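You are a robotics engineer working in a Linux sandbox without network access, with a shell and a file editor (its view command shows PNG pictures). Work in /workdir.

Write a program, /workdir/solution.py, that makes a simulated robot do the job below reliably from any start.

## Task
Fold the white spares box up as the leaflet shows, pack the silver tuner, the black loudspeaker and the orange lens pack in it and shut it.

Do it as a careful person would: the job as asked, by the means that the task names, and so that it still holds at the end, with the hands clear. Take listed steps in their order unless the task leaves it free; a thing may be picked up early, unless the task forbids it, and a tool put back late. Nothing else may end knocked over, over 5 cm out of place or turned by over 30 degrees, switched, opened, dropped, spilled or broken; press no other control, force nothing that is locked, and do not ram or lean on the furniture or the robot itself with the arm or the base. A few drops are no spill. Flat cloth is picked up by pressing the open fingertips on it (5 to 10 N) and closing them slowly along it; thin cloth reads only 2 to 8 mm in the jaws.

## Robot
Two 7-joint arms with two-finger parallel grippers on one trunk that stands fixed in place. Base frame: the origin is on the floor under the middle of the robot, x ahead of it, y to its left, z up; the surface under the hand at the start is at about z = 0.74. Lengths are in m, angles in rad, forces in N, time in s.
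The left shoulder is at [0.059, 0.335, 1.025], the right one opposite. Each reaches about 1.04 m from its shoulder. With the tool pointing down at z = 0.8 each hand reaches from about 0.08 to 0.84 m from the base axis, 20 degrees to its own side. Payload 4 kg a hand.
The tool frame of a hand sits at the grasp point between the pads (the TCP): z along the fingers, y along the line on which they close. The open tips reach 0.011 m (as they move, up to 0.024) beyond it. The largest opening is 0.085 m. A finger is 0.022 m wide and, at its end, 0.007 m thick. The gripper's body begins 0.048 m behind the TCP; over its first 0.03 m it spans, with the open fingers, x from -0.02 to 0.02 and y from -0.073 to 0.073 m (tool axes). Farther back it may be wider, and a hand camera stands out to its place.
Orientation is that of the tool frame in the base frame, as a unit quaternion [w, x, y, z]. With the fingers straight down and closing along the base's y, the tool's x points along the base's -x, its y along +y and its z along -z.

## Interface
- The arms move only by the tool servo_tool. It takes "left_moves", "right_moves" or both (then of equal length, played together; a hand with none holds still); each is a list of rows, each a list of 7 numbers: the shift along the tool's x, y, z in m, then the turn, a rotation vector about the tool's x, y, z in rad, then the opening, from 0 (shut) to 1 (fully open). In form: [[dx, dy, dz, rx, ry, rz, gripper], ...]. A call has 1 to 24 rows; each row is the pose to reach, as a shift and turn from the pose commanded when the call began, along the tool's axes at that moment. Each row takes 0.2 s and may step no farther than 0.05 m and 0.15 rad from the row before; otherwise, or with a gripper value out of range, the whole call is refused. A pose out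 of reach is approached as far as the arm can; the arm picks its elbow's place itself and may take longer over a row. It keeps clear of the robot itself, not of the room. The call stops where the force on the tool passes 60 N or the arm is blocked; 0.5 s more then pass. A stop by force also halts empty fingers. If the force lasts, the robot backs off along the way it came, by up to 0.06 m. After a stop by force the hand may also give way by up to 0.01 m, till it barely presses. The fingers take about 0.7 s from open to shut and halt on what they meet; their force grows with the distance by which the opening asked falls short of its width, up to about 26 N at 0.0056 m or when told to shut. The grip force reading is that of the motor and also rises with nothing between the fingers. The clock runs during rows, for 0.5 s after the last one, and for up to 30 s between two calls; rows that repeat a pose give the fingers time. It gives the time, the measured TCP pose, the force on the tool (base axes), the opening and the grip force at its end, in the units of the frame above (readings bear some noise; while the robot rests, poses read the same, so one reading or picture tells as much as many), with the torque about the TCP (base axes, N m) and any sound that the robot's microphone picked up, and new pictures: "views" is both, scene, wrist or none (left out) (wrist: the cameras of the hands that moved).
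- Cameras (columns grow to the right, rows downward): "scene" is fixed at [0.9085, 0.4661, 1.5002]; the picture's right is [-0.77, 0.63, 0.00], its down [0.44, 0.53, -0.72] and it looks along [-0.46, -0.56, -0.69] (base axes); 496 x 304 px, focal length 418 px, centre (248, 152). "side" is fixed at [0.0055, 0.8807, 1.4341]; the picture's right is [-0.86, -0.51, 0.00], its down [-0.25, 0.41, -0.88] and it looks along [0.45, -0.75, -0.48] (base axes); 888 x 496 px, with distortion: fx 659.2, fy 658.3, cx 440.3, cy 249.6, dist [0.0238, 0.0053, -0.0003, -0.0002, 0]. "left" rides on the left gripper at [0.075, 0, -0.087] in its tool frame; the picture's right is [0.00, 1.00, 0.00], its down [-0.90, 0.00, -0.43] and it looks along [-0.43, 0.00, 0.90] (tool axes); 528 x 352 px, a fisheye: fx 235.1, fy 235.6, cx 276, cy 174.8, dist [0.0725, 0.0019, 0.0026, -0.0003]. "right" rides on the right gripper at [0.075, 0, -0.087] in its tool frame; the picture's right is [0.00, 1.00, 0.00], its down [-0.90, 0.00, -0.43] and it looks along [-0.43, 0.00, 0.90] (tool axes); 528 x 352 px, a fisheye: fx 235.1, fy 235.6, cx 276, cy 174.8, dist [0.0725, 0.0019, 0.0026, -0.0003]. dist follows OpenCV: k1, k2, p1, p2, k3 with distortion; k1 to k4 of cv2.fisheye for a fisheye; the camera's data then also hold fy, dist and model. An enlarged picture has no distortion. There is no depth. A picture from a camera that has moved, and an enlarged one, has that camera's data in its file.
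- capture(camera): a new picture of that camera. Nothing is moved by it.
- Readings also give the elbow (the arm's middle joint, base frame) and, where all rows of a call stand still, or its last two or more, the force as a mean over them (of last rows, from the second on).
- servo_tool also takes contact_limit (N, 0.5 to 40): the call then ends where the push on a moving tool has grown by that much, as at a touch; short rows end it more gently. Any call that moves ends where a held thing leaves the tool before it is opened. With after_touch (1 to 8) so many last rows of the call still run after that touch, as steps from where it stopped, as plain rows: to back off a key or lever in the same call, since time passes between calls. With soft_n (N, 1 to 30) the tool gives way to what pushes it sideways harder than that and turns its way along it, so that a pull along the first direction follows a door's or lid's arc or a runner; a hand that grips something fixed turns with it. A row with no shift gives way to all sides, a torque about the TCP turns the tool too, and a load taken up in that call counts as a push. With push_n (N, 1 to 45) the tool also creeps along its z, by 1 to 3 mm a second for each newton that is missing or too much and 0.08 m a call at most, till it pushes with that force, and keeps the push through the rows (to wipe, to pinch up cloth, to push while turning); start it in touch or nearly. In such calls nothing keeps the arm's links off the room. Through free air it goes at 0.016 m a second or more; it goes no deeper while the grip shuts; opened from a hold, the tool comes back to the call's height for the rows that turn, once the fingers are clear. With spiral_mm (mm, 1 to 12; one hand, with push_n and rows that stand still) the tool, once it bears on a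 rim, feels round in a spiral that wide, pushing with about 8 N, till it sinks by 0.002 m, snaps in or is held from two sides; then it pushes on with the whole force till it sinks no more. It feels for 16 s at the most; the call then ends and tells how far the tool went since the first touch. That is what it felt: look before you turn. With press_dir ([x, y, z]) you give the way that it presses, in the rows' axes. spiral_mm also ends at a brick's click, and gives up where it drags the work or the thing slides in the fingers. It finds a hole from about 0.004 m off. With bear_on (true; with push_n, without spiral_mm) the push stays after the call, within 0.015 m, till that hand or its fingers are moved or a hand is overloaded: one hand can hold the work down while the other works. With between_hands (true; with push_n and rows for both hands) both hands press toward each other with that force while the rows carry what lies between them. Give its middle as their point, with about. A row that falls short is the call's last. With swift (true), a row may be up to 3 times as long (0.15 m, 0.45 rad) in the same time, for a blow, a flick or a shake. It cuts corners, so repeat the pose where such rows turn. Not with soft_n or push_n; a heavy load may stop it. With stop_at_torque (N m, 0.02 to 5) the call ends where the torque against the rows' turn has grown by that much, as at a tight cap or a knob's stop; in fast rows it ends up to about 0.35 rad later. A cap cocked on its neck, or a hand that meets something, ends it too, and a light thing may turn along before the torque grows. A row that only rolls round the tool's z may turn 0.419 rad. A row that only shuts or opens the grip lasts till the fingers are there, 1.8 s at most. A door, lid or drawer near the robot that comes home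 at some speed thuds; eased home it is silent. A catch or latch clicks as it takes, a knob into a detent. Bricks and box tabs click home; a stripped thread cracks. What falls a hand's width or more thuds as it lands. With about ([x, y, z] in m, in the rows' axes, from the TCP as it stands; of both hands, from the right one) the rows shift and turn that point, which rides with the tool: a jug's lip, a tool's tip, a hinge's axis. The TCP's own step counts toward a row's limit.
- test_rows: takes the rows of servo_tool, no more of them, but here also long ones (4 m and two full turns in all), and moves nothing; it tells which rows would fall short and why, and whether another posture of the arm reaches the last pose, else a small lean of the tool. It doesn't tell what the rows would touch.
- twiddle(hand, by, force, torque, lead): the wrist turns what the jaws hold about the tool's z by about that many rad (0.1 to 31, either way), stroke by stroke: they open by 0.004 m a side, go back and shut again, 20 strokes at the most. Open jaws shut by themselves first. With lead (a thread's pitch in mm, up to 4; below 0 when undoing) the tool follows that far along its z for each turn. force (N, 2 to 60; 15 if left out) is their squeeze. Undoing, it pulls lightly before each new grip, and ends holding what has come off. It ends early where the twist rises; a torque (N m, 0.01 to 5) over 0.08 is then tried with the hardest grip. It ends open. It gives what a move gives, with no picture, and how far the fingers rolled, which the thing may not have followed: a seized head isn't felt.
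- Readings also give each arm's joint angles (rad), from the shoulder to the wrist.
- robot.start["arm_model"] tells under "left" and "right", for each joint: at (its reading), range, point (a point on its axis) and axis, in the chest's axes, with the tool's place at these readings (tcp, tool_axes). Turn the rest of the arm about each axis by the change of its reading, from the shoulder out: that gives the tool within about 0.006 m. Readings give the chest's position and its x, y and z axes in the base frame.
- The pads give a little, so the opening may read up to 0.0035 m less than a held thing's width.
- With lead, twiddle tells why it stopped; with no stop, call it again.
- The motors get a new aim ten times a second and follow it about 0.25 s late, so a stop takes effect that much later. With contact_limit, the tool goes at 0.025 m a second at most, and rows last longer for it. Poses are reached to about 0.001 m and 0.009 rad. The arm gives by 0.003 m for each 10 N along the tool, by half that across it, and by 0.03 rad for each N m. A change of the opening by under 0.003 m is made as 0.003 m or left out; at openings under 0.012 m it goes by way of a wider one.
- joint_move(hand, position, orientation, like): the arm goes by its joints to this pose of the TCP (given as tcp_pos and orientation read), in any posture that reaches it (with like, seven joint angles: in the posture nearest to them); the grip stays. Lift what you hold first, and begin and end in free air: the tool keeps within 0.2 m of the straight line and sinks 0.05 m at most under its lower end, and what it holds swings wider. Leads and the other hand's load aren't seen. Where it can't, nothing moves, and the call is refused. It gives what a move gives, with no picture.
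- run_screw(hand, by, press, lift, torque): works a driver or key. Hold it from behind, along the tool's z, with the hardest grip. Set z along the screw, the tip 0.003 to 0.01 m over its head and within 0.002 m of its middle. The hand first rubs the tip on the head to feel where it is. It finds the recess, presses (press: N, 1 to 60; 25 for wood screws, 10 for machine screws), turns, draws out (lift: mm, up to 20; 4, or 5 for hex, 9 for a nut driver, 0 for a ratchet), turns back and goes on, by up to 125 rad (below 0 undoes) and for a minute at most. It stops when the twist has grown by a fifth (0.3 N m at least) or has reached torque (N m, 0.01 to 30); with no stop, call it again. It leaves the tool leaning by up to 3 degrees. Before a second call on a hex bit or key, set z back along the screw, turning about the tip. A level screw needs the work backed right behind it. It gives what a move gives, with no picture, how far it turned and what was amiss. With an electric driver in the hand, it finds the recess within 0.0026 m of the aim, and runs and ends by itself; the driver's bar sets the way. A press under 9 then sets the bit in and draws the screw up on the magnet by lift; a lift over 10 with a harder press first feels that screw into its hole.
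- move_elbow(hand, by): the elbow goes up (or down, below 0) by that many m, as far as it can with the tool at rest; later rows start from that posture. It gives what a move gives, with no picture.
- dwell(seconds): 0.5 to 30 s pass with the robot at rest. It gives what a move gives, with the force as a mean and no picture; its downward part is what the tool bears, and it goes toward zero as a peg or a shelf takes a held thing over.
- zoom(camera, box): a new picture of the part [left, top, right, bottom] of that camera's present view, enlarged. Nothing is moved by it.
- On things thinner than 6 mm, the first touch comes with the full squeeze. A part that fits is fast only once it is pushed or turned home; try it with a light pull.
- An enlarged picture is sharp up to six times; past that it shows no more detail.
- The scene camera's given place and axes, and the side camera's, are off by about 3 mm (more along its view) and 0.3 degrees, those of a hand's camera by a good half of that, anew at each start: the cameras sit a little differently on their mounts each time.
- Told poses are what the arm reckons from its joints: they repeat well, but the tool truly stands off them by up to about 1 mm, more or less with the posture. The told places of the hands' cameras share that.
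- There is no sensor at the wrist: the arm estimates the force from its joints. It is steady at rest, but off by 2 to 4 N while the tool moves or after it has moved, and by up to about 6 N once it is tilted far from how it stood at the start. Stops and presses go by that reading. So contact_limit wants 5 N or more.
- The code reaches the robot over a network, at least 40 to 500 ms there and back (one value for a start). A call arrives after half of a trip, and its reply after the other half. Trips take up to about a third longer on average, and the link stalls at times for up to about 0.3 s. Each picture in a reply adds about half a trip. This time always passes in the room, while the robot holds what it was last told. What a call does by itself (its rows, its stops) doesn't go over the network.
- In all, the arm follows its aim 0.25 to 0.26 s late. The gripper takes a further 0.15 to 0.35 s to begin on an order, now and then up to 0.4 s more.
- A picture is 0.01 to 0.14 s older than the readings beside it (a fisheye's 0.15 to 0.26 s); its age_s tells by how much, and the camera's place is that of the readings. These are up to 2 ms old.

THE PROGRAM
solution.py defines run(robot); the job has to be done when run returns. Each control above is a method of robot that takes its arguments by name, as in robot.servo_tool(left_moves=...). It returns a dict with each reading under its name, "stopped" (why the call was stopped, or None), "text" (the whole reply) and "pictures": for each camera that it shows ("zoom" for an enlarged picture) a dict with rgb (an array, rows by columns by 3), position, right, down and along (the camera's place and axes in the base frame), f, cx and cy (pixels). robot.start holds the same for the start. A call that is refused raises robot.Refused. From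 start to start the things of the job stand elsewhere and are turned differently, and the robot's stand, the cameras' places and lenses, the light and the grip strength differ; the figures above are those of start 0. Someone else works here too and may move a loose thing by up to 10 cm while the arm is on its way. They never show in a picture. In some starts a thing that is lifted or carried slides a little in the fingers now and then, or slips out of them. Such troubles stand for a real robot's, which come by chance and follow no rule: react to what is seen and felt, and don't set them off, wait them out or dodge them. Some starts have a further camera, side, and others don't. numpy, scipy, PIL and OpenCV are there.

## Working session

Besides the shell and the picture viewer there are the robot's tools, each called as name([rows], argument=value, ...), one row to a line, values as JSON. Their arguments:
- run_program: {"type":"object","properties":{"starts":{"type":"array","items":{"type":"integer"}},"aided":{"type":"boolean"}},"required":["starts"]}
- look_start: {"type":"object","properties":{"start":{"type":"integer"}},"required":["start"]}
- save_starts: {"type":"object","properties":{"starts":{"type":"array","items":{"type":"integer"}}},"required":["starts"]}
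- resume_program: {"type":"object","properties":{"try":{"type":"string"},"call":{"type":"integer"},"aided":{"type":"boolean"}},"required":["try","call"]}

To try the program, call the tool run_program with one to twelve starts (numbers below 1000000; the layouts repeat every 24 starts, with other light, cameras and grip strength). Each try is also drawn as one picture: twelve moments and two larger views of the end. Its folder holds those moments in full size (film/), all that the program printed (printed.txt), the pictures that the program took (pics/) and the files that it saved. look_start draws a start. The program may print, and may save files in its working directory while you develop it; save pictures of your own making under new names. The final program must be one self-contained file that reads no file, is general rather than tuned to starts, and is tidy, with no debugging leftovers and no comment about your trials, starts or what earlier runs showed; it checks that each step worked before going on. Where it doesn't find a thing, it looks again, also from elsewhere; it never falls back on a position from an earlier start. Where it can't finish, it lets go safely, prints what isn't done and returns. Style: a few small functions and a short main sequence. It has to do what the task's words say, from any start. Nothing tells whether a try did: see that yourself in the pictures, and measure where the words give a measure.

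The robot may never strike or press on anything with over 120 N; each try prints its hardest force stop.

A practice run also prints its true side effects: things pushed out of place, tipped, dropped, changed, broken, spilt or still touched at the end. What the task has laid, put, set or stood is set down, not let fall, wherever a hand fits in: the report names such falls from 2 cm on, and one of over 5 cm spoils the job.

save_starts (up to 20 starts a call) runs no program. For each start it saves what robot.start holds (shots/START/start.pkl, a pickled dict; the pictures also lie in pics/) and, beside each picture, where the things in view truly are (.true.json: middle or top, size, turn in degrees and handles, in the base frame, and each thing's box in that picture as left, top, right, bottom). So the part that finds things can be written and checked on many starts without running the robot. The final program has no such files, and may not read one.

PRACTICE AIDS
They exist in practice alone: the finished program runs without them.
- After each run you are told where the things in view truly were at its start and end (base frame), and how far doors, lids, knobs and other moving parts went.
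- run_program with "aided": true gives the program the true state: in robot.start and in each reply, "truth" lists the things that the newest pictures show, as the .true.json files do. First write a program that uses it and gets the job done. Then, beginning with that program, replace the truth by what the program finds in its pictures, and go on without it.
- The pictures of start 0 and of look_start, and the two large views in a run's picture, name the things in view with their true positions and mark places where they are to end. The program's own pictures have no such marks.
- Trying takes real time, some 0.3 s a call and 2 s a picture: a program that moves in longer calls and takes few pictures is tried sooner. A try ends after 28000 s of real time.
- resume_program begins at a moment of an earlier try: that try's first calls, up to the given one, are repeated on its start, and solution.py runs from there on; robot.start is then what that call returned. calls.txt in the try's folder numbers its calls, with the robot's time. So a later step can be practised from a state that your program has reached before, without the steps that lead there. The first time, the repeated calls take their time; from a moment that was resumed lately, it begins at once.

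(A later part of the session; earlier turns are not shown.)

```bash
cd /workdir && cat src/p1_arms.py src/p2_sight.py
```

```text
"""Folds the spares box, packs it and shuts it.

Lengths are in mm and angles in degrees; heights count from the table top.
The box's frame lies in the middle of its base: +y points to the lid, -y to the
front, and +x to the side that faces the robot once the box is squared up.
A pose is [tip x, y, z, camera's bearing, lean x, lean y, opening].
"""
import contextlib
import re

import cv2
import numpy as np
from scipy.spatial.transform import Rotation

TABLE = np.array([0, 0, 740.0])
UP = np.array([0, 0, 1.0])
HANDS = ("left", "right")
SHOULDER = {"left": np.array([59, 335, 285.0]), "right": np.array([59, -335, 285.0])}
WRIST_STOP = {"left": 145, "right": 215}
WRIST_BACK, WRIST_FOLD, WRIST_REACH = 334, 250, 722
READY = {"left": ([0.49, 0.22, 1.0], [-0.2, 0.5, -0.6, 1.5, 0.3, 1.2, 2.7]),
         "right": ([0.48, -0.21, 1.0], [-0.3, 0.5, -0.9, 1.5, 0.4, 1.3, 2.5])}
OPEN = 85
TIP_CORNERS = np.array([[x, y, 0.0] for x in (-11, 11) for y in (-7, 7)])


class Trouble(Exception):
    """A move did not go as meant; the step may be tried again."""


class Unfinished(Exception):
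    """A step could not be done."""


# ---------------------------------------------------------------- geometry

def cos(angle):
    return np.cos(np.radians(angle))


def sin(angle):
    return np.sin(np.radians(angle))


def unit(bearing):
    return np.array([cos(bearing), sin(bearing), 0.0])


def turn(axis, angle):
    return Rotation.from_rotvec(np.asarray(axis, float) * angle, degrees=True).as_matrix()


def wrap(angle, period=360):
    return (angle + period / 2) % period - period / 2


def stance(camera, lean=0, towards=0):
    """A hand with its camera at one bearing and its wrist leaning towards another."""
    return np.array([camera, *lean * unit(towards)[:2]])


def tool_axes(held):
    camera, lean_x, lean_y = held
    return turn([-lean_y, lean_x, 0], 1) @ turn(UP, camera) @ np.diag([1, -1, -1])


def stance_of(axes):
    up = -axes[:, 2]
    lean = np.degrees(np.arccos(np.clip(up[2], -1, 1)))
    towards = np.degrees(np.arctan2(up[1], up[0]))
    camera = turn(unit(towards + 90), -lean) @ axes[:, 0]
    return stance(np.degrees(np.arctan2(camera[1], camera[0])), lean, towards)


def tip_length(opening):
    """How far the fingertips reach beyond the TCP."""
    return np.sqrt(57.15 ** 2 - (opening / 2 - 4.9) ** 2) - 32.6


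def shifted(pose, by):
    return np.array([*pose[:3] + by, *pose[3:]])


def raised(pose, height):
    return np.array([*pose[:2], max(pose[2], height), *pose[3:]])


def opened(pose, opening):
    return np.array([*pose[:6], min(opening, OPEN)])


class Place:
    """A frame on the table."""

    def __init__(self, x=0.0, y=0.0, yaw=0.0):
        self.x, self.y, self.yaw = x, y, yaw

    def world(self, points):
        return np.asarray(points, float) @ turn(UP, self.yaw).T + [self.x, self.y, 0]

    def local(self, points):
        return (np.asarray(points, float) - [self.x, self.y, 0]) @ turn(UP, self.yaw)

    def pose(self, tip, held, opening=0):
        lean = turn(UP, self.yaw)[:2, :2] @ held[1:]
        return np.array([*self.world(tip), held[0] + self.yaw, *lean, opening])

    def touch(self, point, held, push=-UP):
        """The pose in which shut fingertips, going along push, meet the point with their leading edge."""
        corners = TIP_CORNERS @ tool_axes(held).T
        lead = np.exp(corners @ push)
        return self.pose(point - lead @ corners / lead.sum(), held)


WORLD = Place()


# ---------------------------------------------------------------- arms

class Arms:
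    def __init__(self, robot):
        self.robot, self.reading = robot, robot.start
        self.aim = {hand: self.measured(hand, self.width(hand)) for hand in HANDS}

    def width(self, hand):
        return min(OPEN, self.reading[hand + "_gripper_width"] * 1000)

    def holds(self, hand):
        return self.width(hand) > self.aim[hand][6] + 6

    def force(self, hand):
        return np.array(self.reading[hand + "_contact_force"])

    def measured(self, hand, opening=None):
        opening = self.aim[hand][6] if opening is None else opening
        axes = Rotation.from_quat(np.roll(self.reading[hand + "_orientation"], -1)).as_matrix()
        tcp = np.array(self.reading[hand + "_tcp_pos"]) * 1000 - TABLE
        return self.unwound(hand, [*tcp + axes[:, 2] * tip_length(opening), *stance_of(axes), opening])

    def tip(self, hand):
        return self.measured(hand)[:3]

    def give(self, hand):
        """How far the tip is pushed off its aim."""
        return self.tip(hand) - self.aim[hand][:3]

    @staticmethod
    def unwound(hand, pose):
        """The same pose, with the bearing counted from the stop of that wrist."""
        pose = np.array(pose, float)
        pose[3] = (pose[3] - WRIST_STOP[hand]) % 360 + WRIST_STOP[hand]
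        return pose

    @staticmethod
    def wrist(hand, pose):
        """Where the wrist is, from the shoulder."""
        return pose[:3] - tool_axes(pose[3:6])[:, 2] * WRIST_BACK - SHOULDER[hand]

    def reaches(self, hand, pose):
        return np.linalg.norm(self.wrist(hand, pose)) <= WRIST_REACH

    def eased(self, hand, pose):
        """The pose, leaning towards the shoulder or away from it as far as the arm needs to reach it."""
        pose = self.unwound(hand, pose)
        for _ in range(100):
            wrist = self.wrist(hand, pose)
            lacking = np.clip(np.linalg.norm(wrist), WRIST_FOLD, WRIST_REACH) - np.linalg.norm(wrist)
            if not lacking:
                break
            pose[4:6] += 0.5 * np.sign(lacking) * wrist[:2] / np.linalg.norm(wrist[:2])
        return pose

    def get_ready(self):
        """Takes both arms to the posture from which their wrists turn as far as the job needs."""
        for hand, (position, joints) in READY.items():
            self.reading = self.robot.joint_move(hand=hand, position=position, orientation=[0, 0, 1, 0], like=joints)
            self.aim[hand] = self.measured(hand)

    def rows(self, ways, step):
        """The poses of the ways, cut into steps that the arms take together."""
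        last, rows = {hand: self.aim[hand] for hand in ways}, []
        for i in range(max(map(len, ways.values()))):
            goal = {hand: self.eased(hand, way[min(i, len(way) - 1)]) for hand, way in ways.items()}
            gaps = [goal[hand] - last[hand] for hand in ways]
            count = int(max(max(np.linalg.norm(gap[:3]) / step, np.linalg.norm(gap[3:6]) / 7) for gap in gaps)) + 1
            for share in np.arange(1, count + 1) / count:
                rows.append({hand: (last[hand] + (goal[hand] - last[hand]) * share, goal[hand][6]) for hand in ways})
            last = goal
        return rows

    def relative(self, hand, pose, opening):
        """A pose as a row of servo_tool."""
        aim = self.aim[hand]
        base, axes = tool_axes(aim[3:6]), tool_axes(pose[3:6])
        shift = pose[:3] - axes[:, 2] * tip_length(pose[6]) - aim[:3] + base[:, 2] * tip_length(aim[6])
        spin = Rotation.from_matrix(base.T @ axes).as_rotvec()
        return [float(value) for value in (*shift @ base / 1000, *spin, opening / OPEN)]

    def move(self, step=32, carrying=False, gently=False, **ways):
        """Takes one hand or both through lists of poses, at most step mm in a row."""
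        rows, options = self.rows(ways, step), {"contact_limit": 10} if gently else {}
        while rows:
            part = rows[:24]
            moves = {hand + "_moves": [self.relative(hand, *row[hand]) for row in part] for hand in part[0]}
            self.reading = self.robot.servo_tool(**moves, **options)
            text, stopped = self.reading["text"], self.reading["stopped"]
            if not stopped and "out of reach" not in text:
                self.aim.update({hand: pose for hand, (pose, _) in part[-1].items()})
                rows = rows[24:]
                continue
            done = max(0, int((re.findall(r"row (\d+)", text) or [1])[0]) - 1)
            before = {hand: (pose, pose[6]) for hand, pose in self.aim.items()}
            rows = [{**before, **row} for row in rows[min(done, len(rows) - 1):]]
            self.aim.update({hand: self.measured(hand, rows[0][hand][1]) for hand in (HANDS if stopped else ways)})
            lost = "left the tool" in (stopped or "")
            if gently and not lost:
                return
            if carrying or not lost:
                raise Trouble(stopped or "a pose is out of reach")

    def seek(self, hand, pose, limit=30, tries=3):
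        """Makes up for the give of the arm, until the tip is at the pose or the force at the limit."""
        for _ in range(tries):
            error = pose[:3] - self.tip(hand)
            if np.linalg.norm(error) < 1.2 or np.linalg.norm(self.force(hand)) > limit:
                return
            self.move(**{hand: [shifted(self.aim[hand], error)] * 2})

    def over(self, hand, pose, height=85):
        """A way to the pose that keeps the tip at that height or above."""
        way = [raised(self.aim[hand], height), raised(pose, height), pose]
        return way[int(self.aim[hand][2] >= height):len(way) - int(pose[2] >= height)]

    def wait(self, seconds):
        self.reading = self.robot.dwell(seconds=seconds)

    def settle(self):
        """With both hands in free air, takes the places where they come to rest as their aims."""
        self.wait(0.5)
        self.aim = {hand: self.measured(hand) for hand in HANDS}

    def bulk(self):
        """Balls (centre, radius) that cover both arms."""
        balls = []
        for hand in HANDS:
            pose = self.measured(hand, self.width(hand))
            tip, axes, jaw = pose[:3], tool_axes(pose[3:6]), pose[6] / 2
            parts = [((0, side * (jaw + out), -back), size) for side in (-1, 1)
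                     for out, back, size in ((3, 8, 15), (8, 25, 17), (14, 45, 20))]
            parts += [((0, side * (30 + jaw / 2), -70), 27) for side in (-1, 0, 1)]
            parts += [((0, 0, -back), 50) for back in range(110, 340, 35)]
            parts += [((70, 0, -115), 40), ((55, 0, -185), 55)]
            balls += [(tip + axes @ offset, size) for offset, size in parts]
            elbow = np.array(self.reading[hand + "_elbow"]) * 1000 - TABLE
            balls += [(centre, 60) for centre in np.linspace(tip - axes[:, 2] * WRIST_BACK, elbow, 8)]
        return balls


# ---------------------------------------------------------------- the box and the things

def mirrored(outline):
    return outline + [(-x, y) for x, y in reversed(outline)]


# name: parent, a point of the crease, bearing away from the crease, outline on the flat blank
PANELS = {
    "base": (None, (0, 0), 0, mirrored([(86.5, -81.5), (86.5, 81.5)])),
    "front wall": ("base", (0, -81.5), -90, mirrored([(88, -81.5), (88, -130.5)])),
    "wall top": ("front wall", (0, -130.5), -90, mirrored([(86, -130.5), (85, -137.4)])),
    "inner wall": ("wall top", (0, -137.4), -90,
                   mirrored([(84, -137.4), (81, -183.5), (63, -183.5), (61, -188.7), (33, -188.7), (31, -183.5)])),
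    "back wall": ("base", (0, 81.5), 90, mirrored([(87, 81.5), (87, 130.5)])),
    "lid": ("back wall", (0, 130.5), 90, mirrored([(83.5, 130.5), (83.5, 283.6)])),
    "flap": ("lid", (0, 283.6), 90, mirrored([(78, 283.6), (66, 324)])),
}
SIGN = {"near": 1, "far": -1}
for side, sign in SIGN.items():
    for name, parent, crease, bearing, outline in (
            ("side", "base", (86.5, 0), 0, [(86.5, -80), (135.7, -80), (135.7, 80), (86.5, 80)]),
            ("front ear", side + " side", (0, -78.3), -90,
             [(89.5, -78.3), (134, -78.3), (134, -119), (124, -139), (89.5, -139)]),
            ("back ear", side + " side", (0, 78.3), 90,
             [(89.5, 78.3), (134.5, 78.3), (134.5, 115), (124, 135), (89.5, 135)]),
            ("wing", "lid", (82, 0), 0,
             [(82, 138), (90, 140), (100, 145), (112, 158), (124, 180), (124, 260), (82, 276)])):
        PANELS[f"{side} {name}"] = (parent, (sign * crease[0], crease[1]), 90 + sign * (bearing - 90),
                                    [(sign * x, y) for x, y in outline])
HALF_CARD = 1.4
COLOUR_WEIGHTS = np.float32([1, 0.3, 0.3])
LEAST_SHARE = {"orange": 0.15, "black": 0.55, "silver": 0.6}  # glare may whiten much of a thing

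# name: length, width and height of the body; where it goes in the box
THINGS = {
    "silver tuner": ((52, 38, 17), (-33, -18)),
    "black loudspeaker": ((70, 32, 19), (0, 40)),
    "orange lens pack": ((56, 40, 20), (38, -18)),
}


def folded(angles):
    """For each panel, the map from the flat blank to the box's frame."""
    maps = {None: (np.eye(3), UP * HALF_CARD)}
    for name, (parent, crease, bearing, _) in PANELS.items():
        (outer, shift), point = maps[parent], np.array([*crease, 0.0])
        own = turn(unit(bearing - 90), angles[name]) if angles.get(name) else np.eye(3)
        maps[name] = (outer @ own, outer @ (point - own @ point) + shift)
    return maps


def on_panel(name, point, angles):
    """A point of the blank (z counts from the middle of the card) in the box's frame."""
    axes, shift = folded(angles)[name]
    return axes @ point + shift


def place_of(state):
    return Place(state["x"], state["y"], state["yaw"])


def located(point):
    return {"x": float(point[0]), "y": float(point[1])}


def apart(one, other):
    return np.hypot(one["x"] - other["x"], one["y"] - other["y"])


def box_faces(state):
    maps, place = folded(state), place_of(state)
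    spin, origin = turn(UP, place.yaw), place.world(UP * state.get("z", 0))
    return [(outline @ maps[name][0][:, :2].T + maps[name][1]) @ spin.T + origin
            for name, (*_, outline) in PANELS.items()]


def block_faces(state):
    """The faces of a thing, its top first."""
    corners = np.array([[x, y, z] for x in (-0.5, 0.5) for y in (-0.5, 0.5) for z in (0, 1)]) * state["size"]
    corners = place_of(state).world(corners + UP * state["z"])
    return [corners[list(face)] for face in ((1, 3, 7, 5), (0, 1, 3, 2), (4, 5, 7, 6), (0, 1, 5, 4), (2, 3, 7, 6))]


def top_edges(state):
    top = block_faces(state)[0]
    return [top[[corner - 1, corner]] for corner in range(4)]


# ---------------------------------------------------------------- sight

def on_ground(eye, points):
    """Where the lines of sight through the points meet the table."""
    return eye[:2] + (points[:, :2] - eye[:2]) * eye[2] / np.maximum(eye[2] - points[:, 2:], eye[2] / 3)


class View:
    """A hand camera's picture, laid out on a patch of the table's plane."""

    def __init__(self, picture, balls, low, high, cell, mounting=0, edge=0):
        self.eye = np.array(picture["position"]) * 1000 - TABLE + mounting
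        self.low, self.cell = np.array(low, float), cell
        self.x, self.y = np.meshgrid(*(np.arange(a, b, cell, dtype=np.float32) for a, b in zip(low, high)))
        rays = (np.dstack([self.x, self.y, 0 * self.x]) - self.eye).astype(np.float32)
        rays /= np.linalg.norm(rays, axis=2, keepdims=True)
        right, down, along = (rays @ np.float32(picture[axis]) for axis in ("right", "down", "along"))
        off_axis = np.arccos(np.clip(along, -1, 1 - 1e-7))
        bent = off_axis * (1 + sum(k * off_axis ** (2 * n + 2) for n, k in enumerate(picture["dist"]))) / np.sin(off_axis)
        u, v = picture["cx"] - 0.5 + picture["f"] * bent * right, picture["cy"] - 0.5 + picture["fy"] * bent * down
        rows, columns = picture["rgb"].shape[:2]
        self.rgb = cv2.remap(picture["rgb"].astype(np.float32), np.float32(u), np.float32(v), cv2.INTER_LINEAR) + 1
        self.seen = (u > 1) & (u < columns - 2) & (v > 1) & (v < rows - 2) & (off_axis < 1.02) & (self.x > edge)
        for centre, radius in balls:
            distance = np.linalg.norm(centre - self.eye)
            if distance > radius + 12:
                self.seen &= rays @ np.float32(centre - self.eye) < np.sqrt(distance ** 2 - radius ** 2)
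        self.red, self.blue = self.rgb[..., 0], np.log(self.rgb[..., 2] / self.rgb[..., 0])
        lit = self.seen & (self.rgb[..., 2] > 60)
        if lit.sum() < 500:
            raise Trouble("the table is out of sight")
        table = lit & (abs(self.blue - np.percentile(self.blue[lit], 88)) < 0.07)
        self.warmth = np.median(self.blue[table]) - self.blue
        self.light = self.red / np.median(self.red[table])

    def foreign(self):
        """+1 where the colour is not the table's, -1 where it is."""
        return np.clip(np.maximum((self.warmth - 0.14) / 0.07, (self.red - 218) / 15), -1, 1)

    def card(self):
        """+1 where there is white card, -1 where there is table, 0 where neither shows."""
        return self.sharpened(self.foreign() * self.seen)

    def solid(self):
        """+1 where something lies on the table, -1 where the table is bare."""
        return np.maximum(self.foreign(), np.clip((0.4 - self.light) / 0.1, -1, 1)) * self.seen

    def coloured(self, colour):
        """+1 where something of that colour lies, -1 where the table is bare."""
        orange = self.warmth + np.log(self.rgb[..., 1] / self.rgb[..., 2]) > 0.72
        black = self.light * np.exp(-self.warmth) < 0.72
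        return np.minimum(self.solid(), {"orange": orange, "black": black & ~orange, "silver": ~black & ~orange}[colour])

    def shows(self, colour, faces):
        """Whether the faces outline a thing of that colour, rather than part of something larger."""
        outline = self.outline(faces) > 0
        body, own = outline & self.seen, self.coloured(colour) > 0
        if body.sum() < 0.7 * outline.sum() or self.agreement(self.solid(), faces) < 0.42:
            return False
        _, patches = cv2.connectedComponents(np.uint8(own))
        colours = (name for name, least in LEAST_SHARE.items() if (self.coloured(name)[body] > 0).mean() > least)
        return next(colours, None) == colour and np.isin(patches, patches[body & own]).sum() < 1.7 * outline.sum()

    def edges(self):
        """How sharply the colour changes in each cell."""
        return cv2.morphologyEx(np.log(cv2.blur(self.rgb, (2, 2))), cv2.MORPH_GRADIENT, np.ones((3, 3))).max(axis=2)

    def sharpened(self, rough):
        """Rough evidence, with its borders moved to halfway between the colours on either side."""
        def brush(size):
            return cv2.getStructuringElement(cv2.MORPH_ELLIPSE, (int(size / self.cell) | 1,) * 2)

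        def nearby(core):
            size = (int(16 / self.cell) | 1,) * 2
            weight = cv2.blur(np.float32(core), size)
            return cv2.blur(self.rgb * core[..., None], size) / np.maximum(weight, 1e-6)[..., None], weight > 0.02

        inside, outside = cv2.erode(np.uint8(rough > 0.3), brush(10)), cv2.erode(np.uint8(rough < -0.3), brush(4))
        (front, has_front), (back, has_back) = nearby(inside), nearby(outside)
        contrast = (front - back) * COLOUR_WEIGHTS
        share = ((self.rgb - back) * contrast).sum(axis=2) / np.maximum(((front - back) * contrast).sum(axis=2), 1)
        unlike_both = (rough > 0.3) & (share < 0)
        border = has_front & has_back & (inside == 0) & self.seen & ~unlike_both
        return np.where(border, np.clip(2 * share - 1, -1, 1), rough)

    def outline(self, faces):
        """The cells that the faces hide from the camera."""
        mask = np.zeros(self.x.shape, np.uint8)
        for face in faces:
            cv2.fillPoly(mask, [np.int32((on_ground(self.eye, face) - self.low) / self.cell * 16)], 1, shift=4)
        return mask

    def fit(self, evidence, faces, state, steps):
        """Changes the entries of the state named in steps till the faces cover the evidence best."""
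        def score(trial):
            mask = self.outline(faces(trial))
            return cv2.mean(evidence, mask)[0] * cv2.countNonZero(mask)

        evidence, best = np.float32(evidence), None
        for scale in (1, 1 / 2, 1 / 4, 1 / 8, 1 / 16):
            best, better = score(state), True
            while better:
                better = False
                for key, sense in ((key, sense) for key in steps for sense in (1, -1)):
                    trial = {**state, key: state[key] + sense * scale * steps[key]}
                    if key in PANELS and trial[key] < (-60 if "ear" in key else 0):
                        continue
                    value = score(trial)
                    if value > best + 2:
                        state, best, better = trial, value, True
        return state, best

    def agreement(self, evidence, faces):
        """How well the rim of the faces' outline parts evidence inside from none outside: 1 at best."""
        mask = self.outline(faces)
        brush = np.ones((int(12 / self.cell) | 1,) * 2, np.uint8)
        inside, outside = (mask > cv2.erode(mask, brush)) & self.seen, (cv2.dilate(mask, brush) > mask) & self.seen
        if min(inside.sum(), outside.sum()) * self.cell ** 2 < 300:
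            return 0.0
        return float(evidence[inside].mean() - evidence[outside].mean()) / 2


def table_bounds(views):
    """The x of the table's near edge, and the y to which it is seen to reach on the right."""
    blue = sum((view.foreign() < -0.5) & view.seen & (view.light > 0.5) for view in views)
    share = blue.sum(axis=0) / np.maximum(sum(view.seen for view in views).sum(axis=0), 30)
    cell, x, y = views[0].cell, views[0].x[0], views[0].y[:, 0]
    rise = np.convolve(share, np.repeat([1, -1], int(20 / cell)), "same")
    return float(x[np.argmax(rise)] - cell / 2), float(y[np.argmax((blue > 0).sum(axis=1) * cell > 100)])


def likely_places(view, evidence, faces, state, yaws, margin=20):
    """For each yaw, the state moved to where the evidence lies in the faces and not round them; the best first."""
    found, evidence, middle = [], np.float32(evidence), np.array([view.x.mean(), view.y.mean()], float)
    for yaw in yaws:
        shape = faces({**state, **located(middle), "yaw": yaw})
        mask = view.outline(shape)
        rim = cv2.dilate(mask, np.ones((int(2 * margin / view.cell) | 1,) * 2, np.uint8))
        scores = cv2.filter2D(evidence, -1, np.float32(2.0 * mask - rim), borderType=cv2.BORDER_CONSTANT)
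        best = np.unravel_index(np.argmax(scores), scores.shape)
        shift = ([view.x[best], view.y[best]] - middle) * (1 - np.vstack(shape)[:, 2].mean() / view.eye[2])
        found.append((scores[best], {**state, **located(middle + shift), "yaw": yaw}))
    return [state for _, state in sorted(found, key=lambda pair: -pair[0])]
```

```bash
cd /workdir && cat src/p3_cell.py src/p5_main.py
```

```text
# ---------------------------------------------------------------- the work cell

WHOLE_TABLE = (150, -800), (1050, 480)


class Cell(Arms):
    """The arms, with what is known of the box and the things."""

    def __init__(self, robot):
        super().__init__(robot)
        self.box, self.things, self.edge, self.end = dict.fromkeys(PANELS, 0.0), {}, 0, 0
        self.mounting = {hand: np.zeros(3) for hand in HANDS}
        self.holder, self.home, self.look = None, None, None
        self.handled, self.packed = set(), set()

    @property
    def place(self):
        """The box's frame; a held box goes along with the holding finger."""
        x, y = 0, 0
        if self.holder:
            x, y = (self.tip(self.holder["hand"]) - self.holder["from"])[:2]
        return Place(self.box["x"] + x, self.box["y"] + y, self.box["yaw"])

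    def flat(self):
        """Whether the front of the box still lies open."""
        return self.box["front wall"] < 72

    def photo(self, hand):
        """Takes a picture; gives a function that lays it out on a patch of the table."""
        picture = self.robot.capture(camera=hand)["pictures"][hand]
        balls, mounting = self.bulk(), tool_axes(self.measured(hand)[3:6]) @ self.mounting[hand]
        return lambda low, high, cell: View(picture, balls, low, high, cell, mounting, self.edge + 4)

    def fit_box(self, photo, guesses, steps):
        """The state that explains the photo best, starting from each guess, and how well it agrees."""
        eye = photo(*WHOLE_TABLE, 8).eye
        ground = np.vstack([on_ground(eye, face) for guess in guesses for face in box_faces(guess)])
        view = photo(ground.min(axis=0) - 45, ground.max(axis=0) + 45, 0.8)
        card = view.card()
        state, _ = max((view.fit(card, box_faces, guess, steps) for guess in guesses), key=lambda fit: fit[1])
        return state, view.agreement(card, box_faces(state))

    def overlook(self):
        """The pose from which the right hand's camera sees the whole box against the table."""
        middle = 70 if self.flat() else 90 if self.box["lid"] < 45 else 150
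        lean = np.clip((self.box["x"] - 480) / 3.5, 6, 22)
        return self.place.pose([20 + 3.6 * lean, middle, 200], stance(-180, lean, 0))

    def aside(self):
        """Where the left hand waits."""
        return self.place.pose([0, -270, 150], stance(40, 15, -90))

    def stand_back(self):
        """Takes the right hand behind the lid, from where its camera still sees the box."""
        self.move(right=self.over("right", self.place.pose([0, 335, 200], stance(-180, 10, 90))))

    def inspect(self, expected=None):
        """Looks at the box from above and measures its place and the angles of the panels named."""
        expected = expected or {}
        steps = {"x": 4, "y": 4, "yaw": 2, **dict.fromkeys(expected, 12)}
        before, self.box = self.box, {**self.box, **expected}
        for _ in range(3):
            self.move(left=self.over("left", self.aside()), right=self.over("right", self.overlook()))
            self.settle()
            photo = self.photo("right")
            shapes = [{**self.box, **{name: before[name] + share * (expected[name] - before[name]) for name in expected}}
                      for share in (1, 0.5, 0)]
            state, agreement = self.fit_box(photo, shapes if expected else shapes[:1], steps)
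            if agreement > 0.45 and apart(state, self.box) < 40:
                self.box, self.look = state, (photo, dict(state))
                return
            view = photo(*WHOLE_TABLE, 4)
            places = likely_places(view, view.card(), box_faces, self.box, self.box["yaw"] + np.arange(-60, 61, 6))
            self.box = next((place for place in places if apart(place, before) < 160), self.box)
        raise Unfinished("the box cannot be made out")

    def confirm(self, hand):
        """Checks, just before a hand meets the box, that it is still where it was seen."""
        state, _ = self.fit_box(self.photo(hand), [self.box], {"x": 8, "y": 8})
        if apart(state, self.box) > 9:
            raise Trouble("the box has been moved")

    def calibrate(self):
        """Finds how the right camera sits on its mount, from two opposite views of the flat blank."""
        errors = []
        for camera in (170 - self.box["yaw"], -10 - self.box["yaw"]):
            self.move(right=[self.place.pose(unit(camera) * -25 + [0, 70, 220], stance(camera))])
            state, _ = self.fit_box(self.photo("right"), [{**self.box, "z": 0}], {"x": 4, "y": 4, "yaw": 2, "z": 4})
            errors.append(np.array([state["x"], state["y"], state["z"]]))
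        error = (errors[1] - errors[0] * [1, 1, -1]) / 2
        if np.linalg.norm(error) > 15:
            raise Trouble("the blank has been moved")
        self.mounting["right"] -= error @ tool_axes(self.measured("right")[3:6])

    def shapes(self, name):
        """The ways in which a thing may lie: flat or, once it has been handled, on its side."""
        length, width, height = THINGS[name][0]
        sizes = [(length, width, height), (length, height, width)]
        return [{"size": size, "z": 0} for size in sizes[:1 + (name in self.handled)]]

    def round_box(self, photo, low, high, cell):
        """A patch of the table, with the part that the box hides left out."""
        view = photo(low, high, cell)
        view.seen &= cv2.dilate(view.outline(box_faces(self.box)), np.ones((int(6 / cell) | 1,) * 2)) == 0
        return view

    def fit_thing(self, photo, name, guess):
        """The place of a thing near the guess, or None."""
        view = self.round_box(photo, (guess["x"] - 100, guess["y"] - 100), (guess["x"] + 100, guess["y"] + 100), 0.8)
        colour = name.split()[0]
        evidence = (view.solid() + view.coloured(colour)) / 2
        for shape in self.shapes(name):
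            fits = (view.fit(evidence, block_faces, {**guess, **shape, "yaw": yaw}, {"x": 6, "y": 6, "yaw": 12})
                    for yaw in range(0, 180, 45))
            state, _ = max(fits, key=lambda fit: fit[1])
            if view.shows(colour, block_faces(state)):
                return state
        return None

    def spot(self, photo, name):
        """The place of a thing that lies in full view anywhere on the table, or None."""
        view = photo(*WHOLE_TABLE, 4)
        own = np.uint8(self.round_box(photo, *WHOLE_TABLE, 4).coloured(name.split()[0]) > 0)
        hidden = ~view.seen & (view.x > self.edge + 8)
        *_, sizes, middles = cv2.connectedComponentsWithStats(cv2.morphologyEx(own, cv2.MORPH_OPEN, np.ones((2, 2))) | hidden)
        guesses = [located(view.low + middle * view.cell)
                   for middle, size in zip(middles, sizes[:, cv2.CC_STAT_AREA] * view.cell ** 2) if 400 < size < 6500]
        guesses.sort(key=lambda guess: apart(guess, self.box))
        return next(filter(None, (self.fit_thing(photo, name, guess) for guess in guesses)), None)

    def newcomer(self, earlier, name):
        """The place of a thing that has come to lie in the box since that earlier look, or None."""
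        if apart(earlier[1], self.box) > 15:
            return None
        old, new = (photo((box["x"] - 110, box["y"] - 110), (box["x"] + 109.5, box["y"] + 109.5), 1)
                    for photo, box in (earlier, self.look))
        fresh = np.clip((new.edges() - cv2.dilate(old.edges(), np.ones((7, 7)))) / 0.2 - 0.2, 0, 1)
        guesses = (likely_places(new, fresh, top_edges, {**shape, "z": 3}, range(0, 180, 4), 0)[0] for shape in self.shapes(name))
        state, _ = max((new.fit(fresh, top_edges, guess, {"x": 3, "y": 3}) for guess in guesses), key=lambda fit: fit[1])
        inside = max(abs(self.place.local([state["x"], state["y"], 0]))) < 80
        return state if inside and fresh[new.outline(top_edges(state)) > 0].mean() > 0.15 else None

    def search(self, names):
        """Looks over the left part of the table from several places till these things are found."""
        self.things = {}
        for out, left, camera in ((190, 110, 90), (230, 0, 110), (120, 220, 90), (230, 130, 200), (130, 100, 0)):
            if all(name in self.things for name in names):
                return
            self.move(left=self.over("left", WORLD.pose([self.edge + out, left, 260], stance(camera))))
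            photo = self.photo("left")
            found = {name: self.spot(photo, name) for name in names if name not in self.things}
            self.things.update({name: state for name, state in found.items() if state})

    def survey(self):
        """Finds the table's edge, the flat blank and the things."""
        views = [View(self.robot.start["pictures"][hand], self.bulk(), *WHOLE_TABLE, 4) for hand in HANDS]
        self.get_ready()
        for x, y in ((420, -200), (600, -250), (520, -50)):
            self.move(left=[WORLD.pose([450, 250, 260], stance(180))], right=[WORLD.pose([x, y, 260], stance(170), OPEN)])
            views.append(self.photo("right")(*WHOLE_TABLE, 4))
            edge, end = table_bounds(views)
            card = np.clip(sum(view.card() for view in views), -1, 1) * (views[0].x > edge)
            self.box = likely_places(views[-1], card, box_faces, self.box, range(0, 360, 6))[0]
            if card[views[-1].outline(box_faces(self.box)) > 0].mean() > 0.7:
                self.edge, self.end = edge, end
                return self.search(THINGS)
        raise Unfinished("the flat box was not found")

    def press(self, hand, spot, held, force=32):
        """Pins the box to the table with shut fingertips, without pushing it sideways."""
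        pose = self.place.touch([*spot, 3], held)
        home = (SHOULDER[hand] - pose[:3]) * [1, 1, 0]
        dive = (0.3 * home / np.linalg.norm(home) - UP) * 19
        self.move(step=20, **{hand: [shifted(pose, UP * 2), shifted(pose, dive), shifted(pose, dive)]})
        felt = self.force(hand)
        dive = dive + felt * [0.6, 0.6, 0]
        dive *= np.clip(force / max(felt[2], 1), 0.8, 35 / np.linalg.norm(dive))
        self.move(**{hand: [shifted(pose, dive)] * 2})
        self.holder = {"hand": hand, "from": self.tip(hand)}

    def release(self):
        """From now on the box no longer goes along with the finger that held it."""
        place, self.holder = self.place, None
        self.box.update(x=place.x, y=place.y)

    def let_go(self):
        """Opens jaws that hold something and takes both hands straight up, clear of the box."""
        self.release()
        for hand in HANDS:
            if self.holds(hand):
                self.move(**{hand: [opened(self.aim[hand], self.width(hand) + 9)] * 4})
        with contextlib.suppress(Trouble):
            self.move(**{hand: [raised(self.measured(hand), z) for z in (self.tip(hand)[2] + 6, 90)] for hand in HANDS})
        self.aim.update({hand: self.measured(hand) for hand in HANDS if np.linalg.norm(self.give(hand)) > 6})


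# ---------------------------------------------------------------- the job

def attempt(cell, action, *arguments):
    """Does the action and takes the hands off the box; tells whether it went through."""
    try:
        action(cell, *arguments)
        return True
    except Trouble as trouble:
        print(f"{action.__name__}: {trouble}")
        return False
    finally:
        cell.let_go()


def off(cell, place, distance, angle):
    """Whether the box is farther than that from the place."""
    return apart(cell.box, vars(place)) > distance or abs(wrap(cell.box["yaw"] - place.yaw)) > angle


def square_up(cell):
    """Slides the box to where both hands reach all of it."""
    cell.home = work_place(cell)
    for _ in range(5):
        if not off(cell, cell.home, 12, 3):
            return
        attempt(cell, slide_blank if cell.box["near side"] < 60 else slide_tray, cell.home)
        cell.inspect()
    raise Unfinished("the box would not slide to where both hands reach it")


def keep_square(cell):
    if off(cell, cell.home, 45, 12):
        square_up(cell)


def ensure(cell, action, goals, also=None):
    """Repeats the action till the panels stand as they should.

    goals: {panel: (least angle, usual angle)}; also: usual angles of other panels that the action moves.
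    """
    pending = list(goals)
    for _ in range(5):
        keep_square(cell)
        attempt(cell, action, pending)
        cell.inspect({**{name: usual for name, (_, usual) in goals.items()}, **(also or {})})
        pending = [name for name, (least, _) in goals.items() if cell.box[name] < least]
        if not pending:
            return
    raise Unfinished("the box's " + " and ".join(pending) + " would not fold")


def both(panel, value):
    return {f"{side} {panel}": value for side in SIGN}


def find_all(cell):
    cell.survey()
    attempt(cell, Cell.calibrate)
    cell.inspect()
    square_up(cell)


def fold_tray(cell):
    ensure(cell, raise_sides, both("side", (78, 87)), {**both("front ear", -35), **both("back ear", -35)})
    ensure(cell, turn_back_ears, both("back ear", (25, 85)), both("side", 86))
    ensure(cell, turn_front_ears, both("front ear", (25, 85)), both("side", 89))
    ensure(cell, roll_front, {"front wall": (72, 90)}, {"wall top": 88, "inner wall": 90})
    cell.box.update({"front wall": 90, "wall top": 88, "inner wall": 90, **both("side", 89), **both("front ear", 90)})


def fold_lid(cell):
    square_up(cell)
    ensure(cell, raise_back, {"back wall": (15, 26)})
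    attempt(cell, press_front)
    ensure(cell, fold_lid_panels, {**both("wing", (89, 98)), "flap": (35, 52)}, {"back wall": 24})


def retrieve(cell, name, earlier):
    """Takes up a thing that has dropped into the box since that earlier look; one that won't come stays there."""
    for tries_left in (3, 2, 1, 0):
        cell.inspect()
        dropped = cell.newcomer(earlier, name)
        if not dropped:
            return
        cell.things[name] = dropped
        cell.stand_back()
        if tries_left and attempt(cell, move_thing, name):
            return
    cell.packed.add(name)


def pack(cell):
    """Packs the things: first those that gave the least trouble, and of these the nearest."""
    failures, name, earlier = dict.fromkeys(THINGS, 0), None, None
    for _ in range(16):
        loose = [name for name in THINGS if name not in cell.packed]
        if not loose:
            return
        cell.stand_back()
        cell.search(loose)
        if name in loose and name not in cell.things:
            retrieve(cell, name, earlier)
            name = None
        elif not cell.things:
            break
        elif off(cell, cell.home, 45, 12) or cell.box["y"] > work_place(cell).y + 25:
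            square_up(cell)
        else:
            name = min(cell.things, key=lambda name: (failures[name], apart(cell.things[name], located(SHOULDER["left"]))))
            earlier = cell.look
            failures[name] += not attempt(cell, carry, name)
        cell.inspect()
    raise Unfinished("not packed: " + ", ".join(loose))


def close(cell):
    square_up(cell)
    attempt(cell, press_front)
    for _ in range(5):
        keep_square(cell)
        pressed = attempt(cell, shut)
        cell.inspect({"back wall": 88, "lid": 92, "flap": 88})
        if pressed and cell.box["back wall"] + cell.box["lid"] > 171:
            return
    raise Unfinished("the lid would not stay down")


def run(robot):
    cell = Cell(robot)
    steps = [(find_all, "squaring up the blank"), (fold_tray, "folding the tray"), (fold_lid, "folding the lid"),
             (pack, "packing"), (close, "shutting the box")]
    try:
        while steps:
            steps[0][0](cell)
            steps.pop(0)
        print("The box is folded, packed and shut.")
    except (Trouble, Unfinished, robot.Refused) as problem:
        print(f"Stopped: {problem}. Not done: " + ", ".join(words for _, words in steps))
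        with contextlib.suppress(Trouble, robot.Refused):
            cell.let_go()
```

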